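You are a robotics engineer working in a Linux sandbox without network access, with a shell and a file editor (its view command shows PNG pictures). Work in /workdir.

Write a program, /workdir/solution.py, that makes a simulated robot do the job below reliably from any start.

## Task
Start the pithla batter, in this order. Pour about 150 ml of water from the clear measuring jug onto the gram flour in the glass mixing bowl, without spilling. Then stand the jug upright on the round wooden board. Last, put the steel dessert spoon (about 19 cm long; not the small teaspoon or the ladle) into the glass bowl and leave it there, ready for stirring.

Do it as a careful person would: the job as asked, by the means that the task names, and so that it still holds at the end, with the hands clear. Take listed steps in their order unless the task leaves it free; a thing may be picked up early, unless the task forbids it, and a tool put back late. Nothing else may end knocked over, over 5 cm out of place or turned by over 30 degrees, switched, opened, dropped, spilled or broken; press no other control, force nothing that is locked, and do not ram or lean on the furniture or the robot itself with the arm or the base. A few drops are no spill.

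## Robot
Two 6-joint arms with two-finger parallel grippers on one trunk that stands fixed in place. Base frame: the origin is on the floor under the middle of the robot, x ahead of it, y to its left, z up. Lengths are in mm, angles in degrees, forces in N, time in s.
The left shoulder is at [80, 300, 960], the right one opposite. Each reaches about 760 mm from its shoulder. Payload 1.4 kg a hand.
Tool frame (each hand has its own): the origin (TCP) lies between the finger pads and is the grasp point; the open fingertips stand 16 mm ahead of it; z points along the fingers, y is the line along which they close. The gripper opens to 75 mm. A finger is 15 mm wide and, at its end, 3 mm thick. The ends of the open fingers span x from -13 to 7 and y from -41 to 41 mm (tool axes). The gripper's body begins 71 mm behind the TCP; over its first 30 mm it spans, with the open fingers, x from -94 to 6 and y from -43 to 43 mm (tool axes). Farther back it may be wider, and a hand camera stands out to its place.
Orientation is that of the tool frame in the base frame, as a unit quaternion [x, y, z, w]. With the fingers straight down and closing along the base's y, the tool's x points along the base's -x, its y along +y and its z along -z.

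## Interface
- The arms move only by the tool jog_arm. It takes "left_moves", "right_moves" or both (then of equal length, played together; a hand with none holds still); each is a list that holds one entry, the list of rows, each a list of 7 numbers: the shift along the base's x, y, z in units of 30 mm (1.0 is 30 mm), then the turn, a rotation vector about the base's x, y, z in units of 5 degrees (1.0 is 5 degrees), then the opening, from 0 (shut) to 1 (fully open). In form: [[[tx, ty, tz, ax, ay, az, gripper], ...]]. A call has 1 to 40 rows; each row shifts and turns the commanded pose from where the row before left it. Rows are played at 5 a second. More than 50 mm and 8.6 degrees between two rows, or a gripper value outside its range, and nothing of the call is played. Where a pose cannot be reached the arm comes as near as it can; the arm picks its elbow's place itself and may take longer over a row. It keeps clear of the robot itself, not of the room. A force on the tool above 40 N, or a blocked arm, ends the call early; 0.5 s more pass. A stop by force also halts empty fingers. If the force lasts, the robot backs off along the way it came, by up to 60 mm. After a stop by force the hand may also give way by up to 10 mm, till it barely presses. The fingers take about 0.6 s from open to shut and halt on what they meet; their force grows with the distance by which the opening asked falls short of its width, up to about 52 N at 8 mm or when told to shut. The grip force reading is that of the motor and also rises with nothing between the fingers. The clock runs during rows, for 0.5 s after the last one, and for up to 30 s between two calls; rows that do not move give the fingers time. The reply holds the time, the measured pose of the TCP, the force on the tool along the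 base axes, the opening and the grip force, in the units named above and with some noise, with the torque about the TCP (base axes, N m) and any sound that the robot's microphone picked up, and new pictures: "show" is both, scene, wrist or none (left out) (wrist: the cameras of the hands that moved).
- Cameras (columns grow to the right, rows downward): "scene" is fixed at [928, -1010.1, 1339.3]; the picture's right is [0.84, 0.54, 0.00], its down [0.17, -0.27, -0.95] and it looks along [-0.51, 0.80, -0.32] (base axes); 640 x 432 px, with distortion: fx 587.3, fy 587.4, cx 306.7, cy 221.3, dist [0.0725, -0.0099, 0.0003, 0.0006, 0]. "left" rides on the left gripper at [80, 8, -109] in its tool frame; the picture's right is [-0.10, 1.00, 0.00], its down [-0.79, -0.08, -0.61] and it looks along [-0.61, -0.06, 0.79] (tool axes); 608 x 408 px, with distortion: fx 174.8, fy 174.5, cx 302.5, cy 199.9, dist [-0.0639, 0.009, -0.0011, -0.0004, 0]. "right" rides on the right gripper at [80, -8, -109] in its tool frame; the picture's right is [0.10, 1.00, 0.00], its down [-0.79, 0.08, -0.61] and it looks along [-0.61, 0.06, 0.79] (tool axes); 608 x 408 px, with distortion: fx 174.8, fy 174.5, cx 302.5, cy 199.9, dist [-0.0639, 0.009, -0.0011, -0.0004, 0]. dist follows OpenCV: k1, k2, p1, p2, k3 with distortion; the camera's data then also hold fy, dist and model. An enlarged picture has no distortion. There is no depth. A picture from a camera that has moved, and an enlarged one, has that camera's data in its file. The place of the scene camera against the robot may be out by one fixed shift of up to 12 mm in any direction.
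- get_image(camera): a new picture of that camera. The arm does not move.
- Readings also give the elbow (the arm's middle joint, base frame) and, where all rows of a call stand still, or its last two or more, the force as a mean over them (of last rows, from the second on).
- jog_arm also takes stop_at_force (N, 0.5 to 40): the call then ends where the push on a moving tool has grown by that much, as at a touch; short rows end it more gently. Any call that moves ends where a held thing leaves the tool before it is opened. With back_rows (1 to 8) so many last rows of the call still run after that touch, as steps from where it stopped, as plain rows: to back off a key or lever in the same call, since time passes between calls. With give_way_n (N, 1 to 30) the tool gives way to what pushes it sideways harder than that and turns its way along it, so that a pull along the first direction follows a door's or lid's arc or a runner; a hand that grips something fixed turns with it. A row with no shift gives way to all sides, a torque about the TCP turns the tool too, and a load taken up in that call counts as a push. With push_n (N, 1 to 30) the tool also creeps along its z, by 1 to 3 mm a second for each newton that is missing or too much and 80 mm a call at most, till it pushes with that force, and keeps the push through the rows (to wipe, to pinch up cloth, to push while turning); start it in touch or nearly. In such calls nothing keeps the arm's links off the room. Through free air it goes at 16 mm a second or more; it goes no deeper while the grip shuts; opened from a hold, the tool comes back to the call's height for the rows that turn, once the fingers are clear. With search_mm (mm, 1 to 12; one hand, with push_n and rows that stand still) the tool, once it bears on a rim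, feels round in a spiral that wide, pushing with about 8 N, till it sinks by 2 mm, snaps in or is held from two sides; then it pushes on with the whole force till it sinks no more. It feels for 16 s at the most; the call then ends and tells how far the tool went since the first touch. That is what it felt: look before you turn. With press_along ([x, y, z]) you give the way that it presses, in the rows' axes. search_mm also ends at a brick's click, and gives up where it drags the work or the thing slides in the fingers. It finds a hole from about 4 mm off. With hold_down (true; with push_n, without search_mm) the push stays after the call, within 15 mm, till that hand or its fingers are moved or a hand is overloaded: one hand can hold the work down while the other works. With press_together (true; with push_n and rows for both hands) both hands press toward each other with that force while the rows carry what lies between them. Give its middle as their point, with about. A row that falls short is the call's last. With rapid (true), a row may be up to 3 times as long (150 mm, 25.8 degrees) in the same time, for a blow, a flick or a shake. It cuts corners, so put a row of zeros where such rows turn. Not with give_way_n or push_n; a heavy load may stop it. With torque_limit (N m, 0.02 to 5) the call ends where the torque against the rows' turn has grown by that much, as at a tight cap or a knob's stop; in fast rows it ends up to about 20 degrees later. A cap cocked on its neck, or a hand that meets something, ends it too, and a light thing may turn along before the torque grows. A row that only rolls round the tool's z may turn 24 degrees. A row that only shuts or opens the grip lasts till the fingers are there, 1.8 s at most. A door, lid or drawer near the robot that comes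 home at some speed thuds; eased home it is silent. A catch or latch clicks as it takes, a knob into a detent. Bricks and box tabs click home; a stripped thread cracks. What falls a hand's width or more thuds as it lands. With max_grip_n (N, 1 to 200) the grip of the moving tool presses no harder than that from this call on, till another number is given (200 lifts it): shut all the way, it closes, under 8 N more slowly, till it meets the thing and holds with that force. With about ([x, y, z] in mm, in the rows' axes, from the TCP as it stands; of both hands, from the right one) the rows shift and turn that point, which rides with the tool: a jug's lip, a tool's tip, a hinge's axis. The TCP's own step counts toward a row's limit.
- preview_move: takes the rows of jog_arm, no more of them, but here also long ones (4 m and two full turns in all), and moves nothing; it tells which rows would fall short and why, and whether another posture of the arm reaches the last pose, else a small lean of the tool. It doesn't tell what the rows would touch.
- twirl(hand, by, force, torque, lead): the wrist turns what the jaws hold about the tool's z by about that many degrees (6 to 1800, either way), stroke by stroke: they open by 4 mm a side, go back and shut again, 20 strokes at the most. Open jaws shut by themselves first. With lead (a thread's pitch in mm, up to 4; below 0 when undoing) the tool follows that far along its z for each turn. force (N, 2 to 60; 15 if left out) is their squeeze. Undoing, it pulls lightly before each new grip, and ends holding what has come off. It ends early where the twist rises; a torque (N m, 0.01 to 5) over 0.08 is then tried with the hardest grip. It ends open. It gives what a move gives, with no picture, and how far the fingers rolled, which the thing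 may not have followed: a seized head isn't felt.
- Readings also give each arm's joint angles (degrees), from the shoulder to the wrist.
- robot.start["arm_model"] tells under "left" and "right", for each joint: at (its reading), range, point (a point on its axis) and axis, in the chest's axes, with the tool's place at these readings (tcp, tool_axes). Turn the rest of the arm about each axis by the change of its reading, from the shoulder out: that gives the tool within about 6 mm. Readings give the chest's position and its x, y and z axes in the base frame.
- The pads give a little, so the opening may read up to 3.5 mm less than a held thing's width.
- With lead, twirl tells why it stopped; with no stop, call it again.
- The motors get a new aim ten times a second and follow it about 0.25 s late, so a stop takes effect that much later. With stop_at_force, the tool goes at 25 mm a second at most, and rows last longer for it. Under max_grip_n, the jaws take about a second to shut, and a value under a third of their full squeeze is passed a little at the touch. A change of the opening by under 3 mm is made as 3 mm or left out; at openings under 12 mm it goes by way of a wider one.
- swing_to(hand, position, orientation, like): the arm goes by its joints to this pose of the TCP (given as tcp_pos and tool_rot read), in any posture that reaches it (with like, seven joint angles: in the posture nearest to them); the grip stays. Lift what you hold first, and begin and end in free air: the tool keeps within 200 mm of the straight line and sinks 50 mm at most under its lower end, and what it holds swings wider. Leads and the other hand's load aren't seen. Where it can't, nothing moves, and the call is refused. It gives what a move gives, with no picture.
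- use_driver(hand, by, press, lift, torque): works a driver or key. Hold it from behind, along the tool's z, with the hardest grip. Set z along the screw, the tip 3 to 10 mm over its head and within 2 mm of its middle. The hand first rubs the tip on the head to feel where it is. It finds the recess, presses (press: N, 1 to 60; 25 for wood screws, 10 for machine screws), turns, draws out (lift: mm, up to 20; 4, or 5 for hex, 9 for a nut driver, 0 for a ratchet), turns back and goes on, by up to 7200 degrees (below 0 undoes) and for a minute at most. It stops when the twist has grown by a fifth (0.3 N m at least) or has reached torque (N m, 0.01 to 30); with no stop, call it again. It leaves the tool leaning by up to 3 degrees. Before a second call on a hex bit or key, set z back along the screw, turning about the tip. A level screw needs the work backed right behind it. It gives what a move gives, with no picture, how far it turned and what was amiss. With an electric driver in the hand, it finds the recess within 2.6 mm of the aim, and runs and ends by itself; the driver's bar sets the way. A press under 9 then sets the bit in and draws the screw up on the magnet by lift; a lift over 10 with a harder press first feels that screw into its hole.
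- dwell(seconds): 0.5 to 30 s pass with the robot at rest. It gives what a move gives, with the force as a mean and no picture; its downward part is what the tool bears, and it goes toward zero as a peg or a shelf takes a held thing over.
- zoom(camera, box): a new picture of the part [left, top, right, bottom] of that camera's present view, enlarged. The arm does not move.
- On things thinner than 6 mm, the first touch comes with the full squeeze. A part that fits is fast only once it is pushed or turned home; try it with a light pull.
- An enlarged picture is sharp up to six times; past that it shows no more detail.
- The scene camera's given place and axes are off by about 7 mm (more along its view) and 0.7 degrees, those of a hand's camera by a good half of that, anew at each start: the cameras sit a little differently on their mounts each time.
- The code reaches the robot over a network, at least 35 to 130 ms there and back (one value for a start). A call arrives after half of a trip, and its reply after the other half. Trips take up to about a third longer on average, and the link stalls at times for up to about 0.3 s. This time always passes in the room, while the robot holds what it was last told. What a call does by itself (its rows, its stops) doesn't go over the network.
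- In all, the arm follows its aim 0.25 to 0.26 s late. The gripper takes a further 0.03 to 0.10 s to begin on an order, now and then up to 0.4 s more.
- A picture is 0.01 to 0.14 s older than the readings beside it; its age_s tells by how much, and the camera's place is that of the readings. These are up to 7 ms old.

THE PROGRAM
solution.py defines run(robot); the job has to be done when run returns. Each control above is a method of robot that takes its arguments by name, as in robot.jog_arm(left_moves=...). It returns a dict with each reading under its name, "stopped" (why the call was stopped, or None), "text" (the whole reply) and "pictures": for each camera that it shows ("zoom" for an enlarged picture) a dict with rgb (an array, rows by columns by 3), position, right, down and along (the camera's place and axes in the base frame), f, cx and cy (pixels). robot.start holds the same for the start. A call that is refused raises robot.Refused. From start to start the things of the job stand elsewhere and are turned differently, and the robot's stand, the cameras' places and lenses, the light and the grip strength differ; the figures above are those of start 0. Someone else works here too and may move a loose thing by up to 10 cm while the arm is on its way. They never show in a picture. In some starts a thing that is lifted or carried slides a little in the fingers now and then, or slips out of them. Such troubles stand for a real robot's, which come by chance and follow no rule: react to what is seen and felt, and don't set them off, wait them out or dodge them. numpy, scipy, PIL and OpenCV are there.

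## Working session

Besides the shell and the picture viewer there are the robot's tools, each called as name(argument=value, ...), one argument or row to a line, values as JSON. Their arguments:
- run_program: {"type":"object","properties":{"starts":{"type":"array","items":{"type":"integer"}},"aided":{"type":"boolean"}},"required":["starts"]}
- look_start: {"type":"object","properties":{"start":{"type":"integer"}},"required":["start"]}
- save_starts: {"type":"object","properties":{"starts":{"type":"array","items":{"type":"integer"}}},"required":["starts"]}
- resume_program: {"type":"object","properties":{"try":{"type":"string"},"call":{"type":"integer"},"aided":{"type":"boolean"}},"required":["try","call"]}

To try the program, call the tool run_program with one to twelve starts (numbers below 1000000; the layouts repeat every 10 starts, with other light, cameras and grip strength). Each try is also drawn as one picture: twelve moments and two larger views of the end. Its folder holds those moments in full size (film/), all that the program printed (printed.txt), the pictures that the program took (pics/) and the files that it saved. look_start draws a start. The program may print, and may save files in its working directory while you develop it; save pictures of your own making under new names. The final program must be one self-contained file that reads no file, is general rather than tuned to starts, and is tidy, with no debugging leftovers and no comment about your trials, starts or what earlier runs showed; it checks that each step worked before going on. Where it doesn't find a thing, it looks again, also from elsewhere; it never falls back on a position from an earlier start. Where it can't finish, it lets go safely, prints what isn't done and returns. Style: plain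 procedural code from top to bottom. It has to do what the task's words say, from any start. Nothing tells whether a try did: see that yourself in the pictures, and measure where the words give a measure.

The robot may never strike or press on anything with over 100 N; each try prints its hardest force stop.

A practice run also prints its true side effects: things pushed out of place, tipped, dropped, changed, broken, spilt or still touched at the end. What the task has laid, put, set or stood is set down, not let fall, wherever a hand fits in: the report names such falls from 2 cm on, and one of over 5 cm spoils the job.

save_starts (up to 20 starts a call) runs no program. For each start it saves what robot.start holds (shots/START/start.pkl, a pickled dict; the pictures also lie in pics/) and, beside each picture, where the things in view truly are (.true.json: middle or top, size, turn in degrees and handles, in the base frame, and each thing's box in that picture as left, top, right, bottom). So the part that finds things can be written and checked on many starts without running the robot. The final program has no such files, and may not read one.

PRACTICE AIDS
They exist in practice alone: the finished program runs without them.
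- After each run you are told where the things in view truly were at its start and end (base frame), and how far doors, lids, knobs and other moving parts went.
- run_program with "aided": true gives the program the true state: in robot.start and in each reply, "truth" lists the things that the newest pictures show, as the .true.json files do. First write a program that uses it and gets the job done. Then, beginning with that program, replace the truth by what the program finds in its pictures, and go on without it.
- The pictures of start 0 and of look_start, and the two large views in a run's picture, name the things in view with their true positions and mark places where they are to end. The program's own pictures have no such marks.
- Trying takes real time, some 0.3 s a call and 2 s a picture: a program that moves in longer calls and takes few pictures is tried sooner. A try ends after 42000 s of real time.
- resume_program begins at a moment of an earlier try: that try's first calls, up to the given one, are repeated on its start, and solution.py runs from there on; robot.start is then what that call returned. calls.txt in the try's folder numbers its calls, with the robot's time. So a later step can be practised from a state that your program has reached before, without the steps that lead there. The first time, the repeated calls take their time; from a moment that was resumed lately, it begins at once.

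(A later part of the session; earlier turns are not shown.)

View /workdir/pics/level032.png

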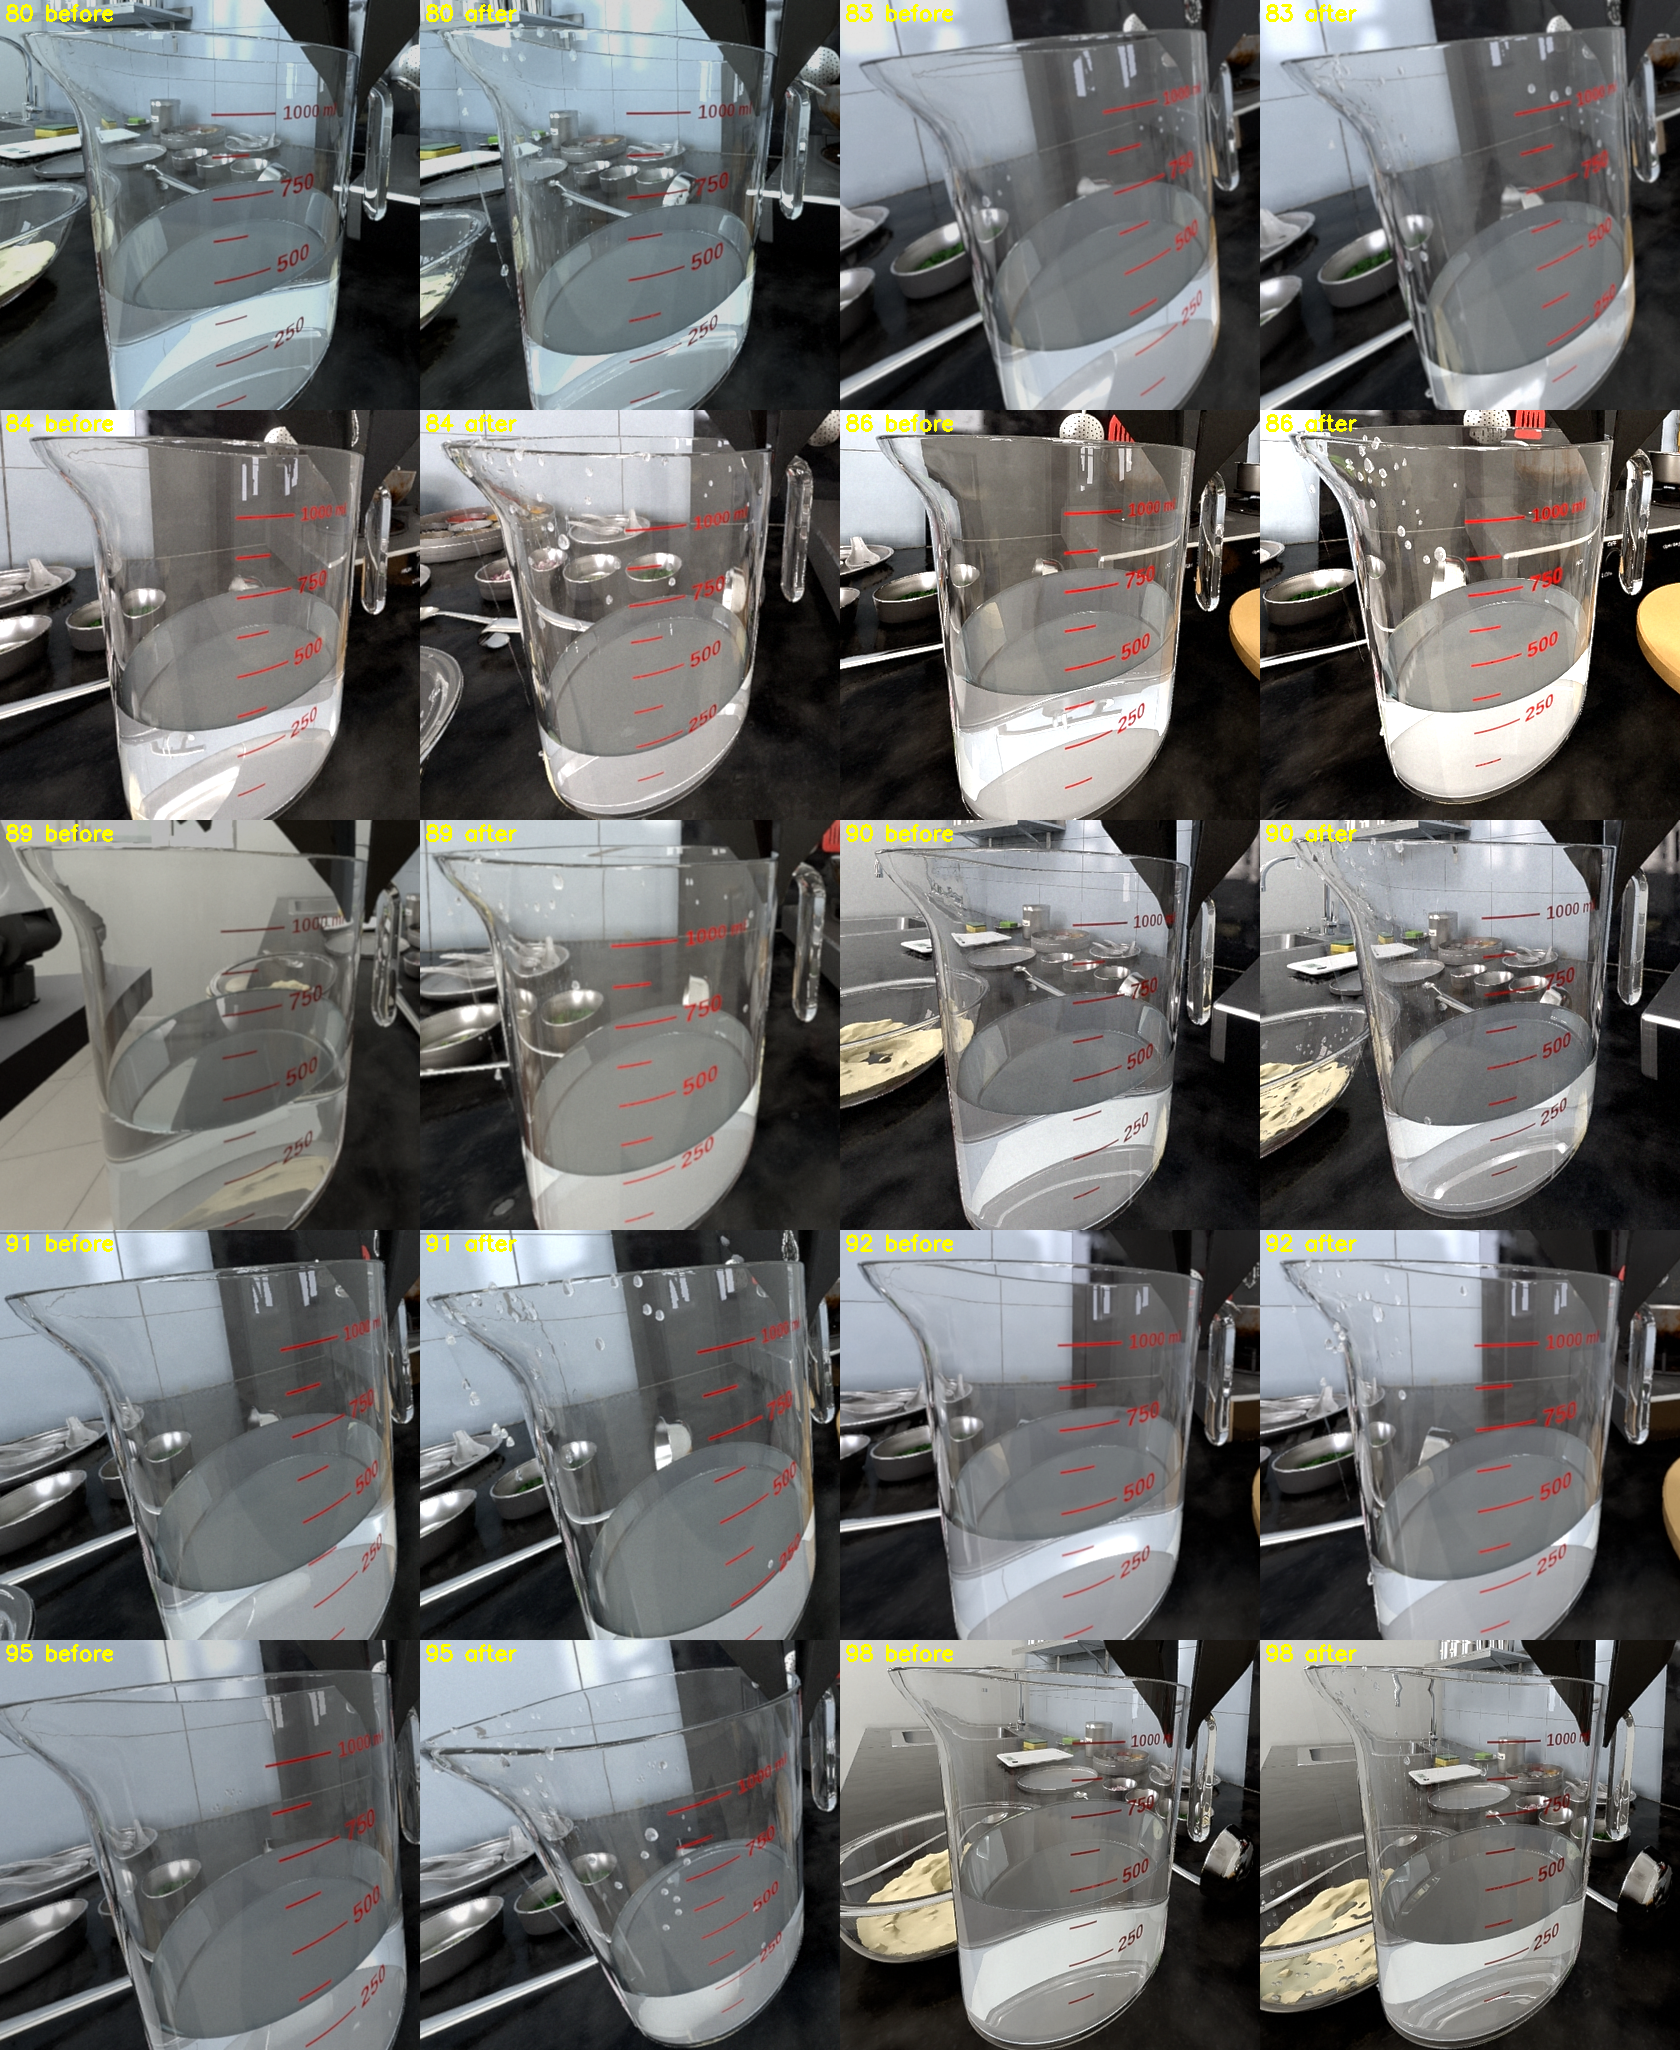

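View /workdir/pics/ends032.png

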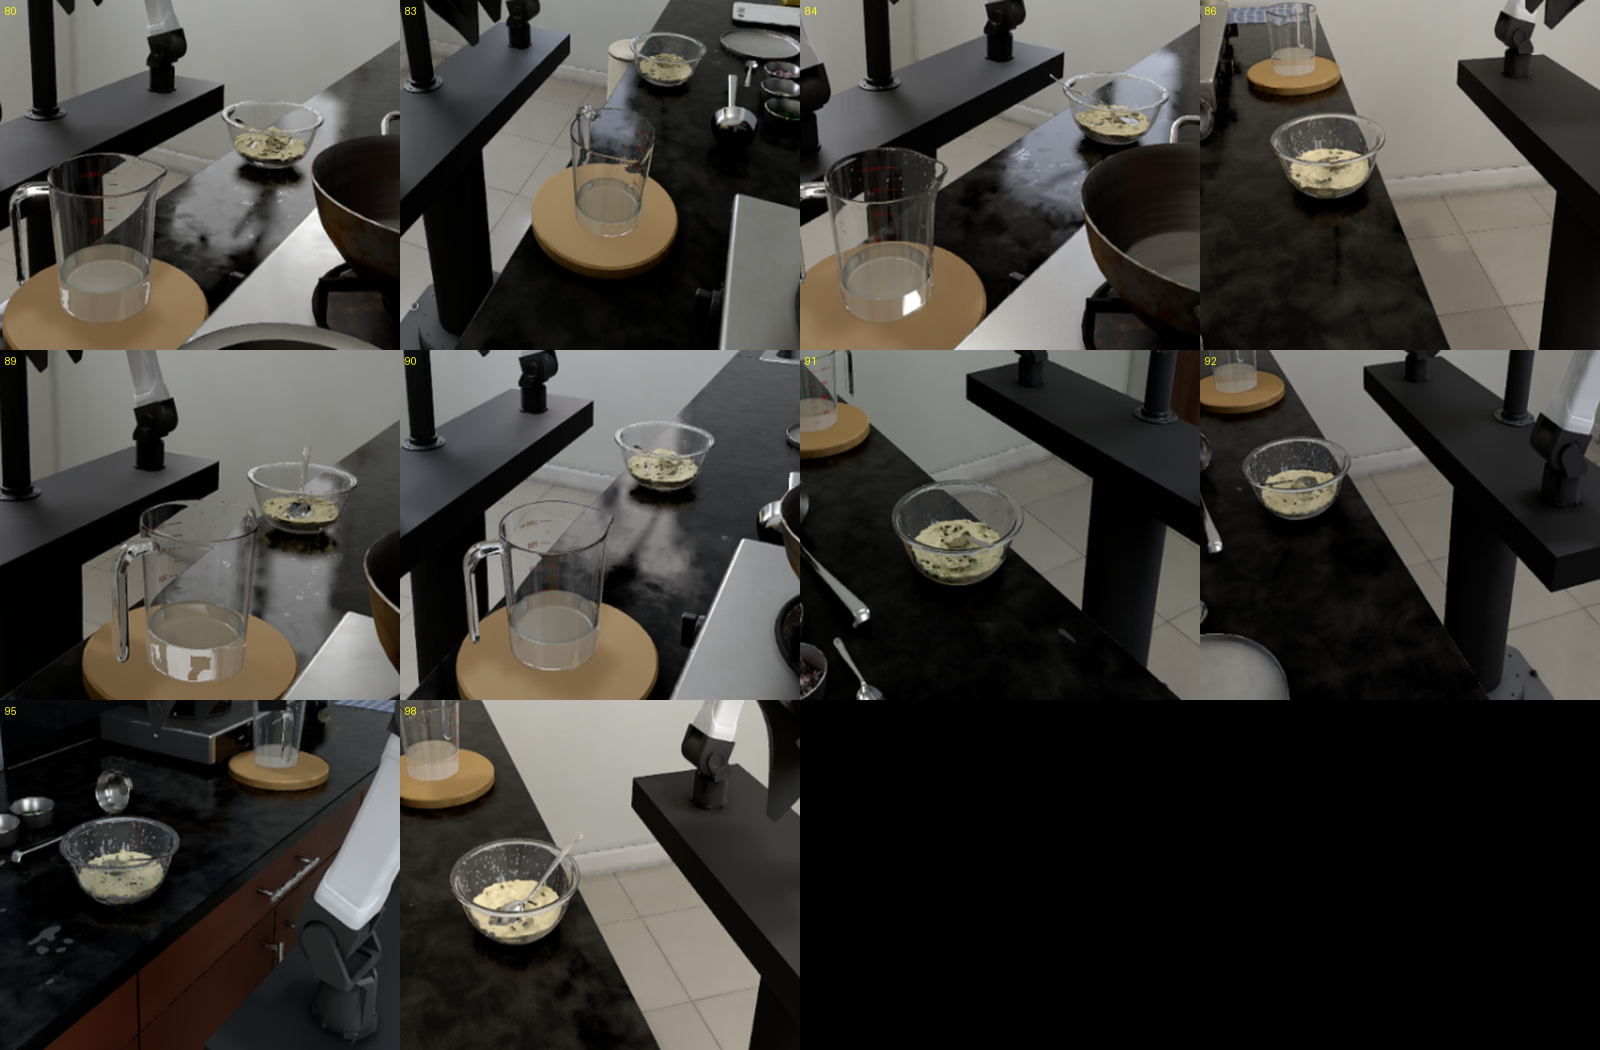

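```bash
cd /workdir; cmp solution.py runs/032_start90/solution.py && echo "identical to the file that was tried"; grep -nE "^\s*(import|from) |open\(|pickle|imwrite|imread|\.save|truth|sleep|/workdir|TODO|debug" solution.py; grep -n "#" solution.py | cut -c1-150; python3 - <<'E'
import ast,re
s=open('/workdir/solution.py').read();t=ast.parse(s)
names=[n.name for n in t.body if isinstance(n,ast.FunctionDef)]+[x.id for n in t.body if isinstance(n,ast.Assign) for x in ast.walk(n.targets[0]) if isinstance(x,ast.Name)]
print('unused:',[n for n in names if len(re.findall(r'\b%s\b'%n,s))<2 and n!='run'],'lines',s.count('\n'))
E
```

```text
identical to the file that was tried
5:import itertools
7:import cv2
8:import numpy as np
9:from scipy.spatial.transform import Rotation
16:TICKS = (20.2, 36.0, 51.1, 65.9, 79.7, 93.2, 106.2, 119.0)  # heights of the scale's marks, 125 ml apart
18:KEPT = (82, 146, 256, 363, 483, 595, 800)  # the millilitres that stay in the jug at these tilts
20:ML_PER_DEGREE = 24.5  # of the tilt as the arm reads it
22:LOW, ALOFT = 35.0, 95.0  # heights of the carried jug: as a rule, and to clear the bowl
23:PAST_SCOOP = 0.7  # an opening of the fingers in which the spoon's scoop cannot catch
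29:# Geometry. A pose is a 4 x 4 matrix, or an array of them.
127:# Pictures.
278:# The shapes of the things, each in its own frame: points with their tangents, as seen from an eye.
386:# The arms. Poses are true ones unless they are called read.
583:# Finding the things. Each finder gives the best pose among some places on the counter, and how well it matches.
835:# The jug. It is held by its wall, with one finger inside the rim.
1149:# The spoon. It is pinched across its handle, with the fingertips on the counter.
1324:# The job.
unused: [] lines 1371
```

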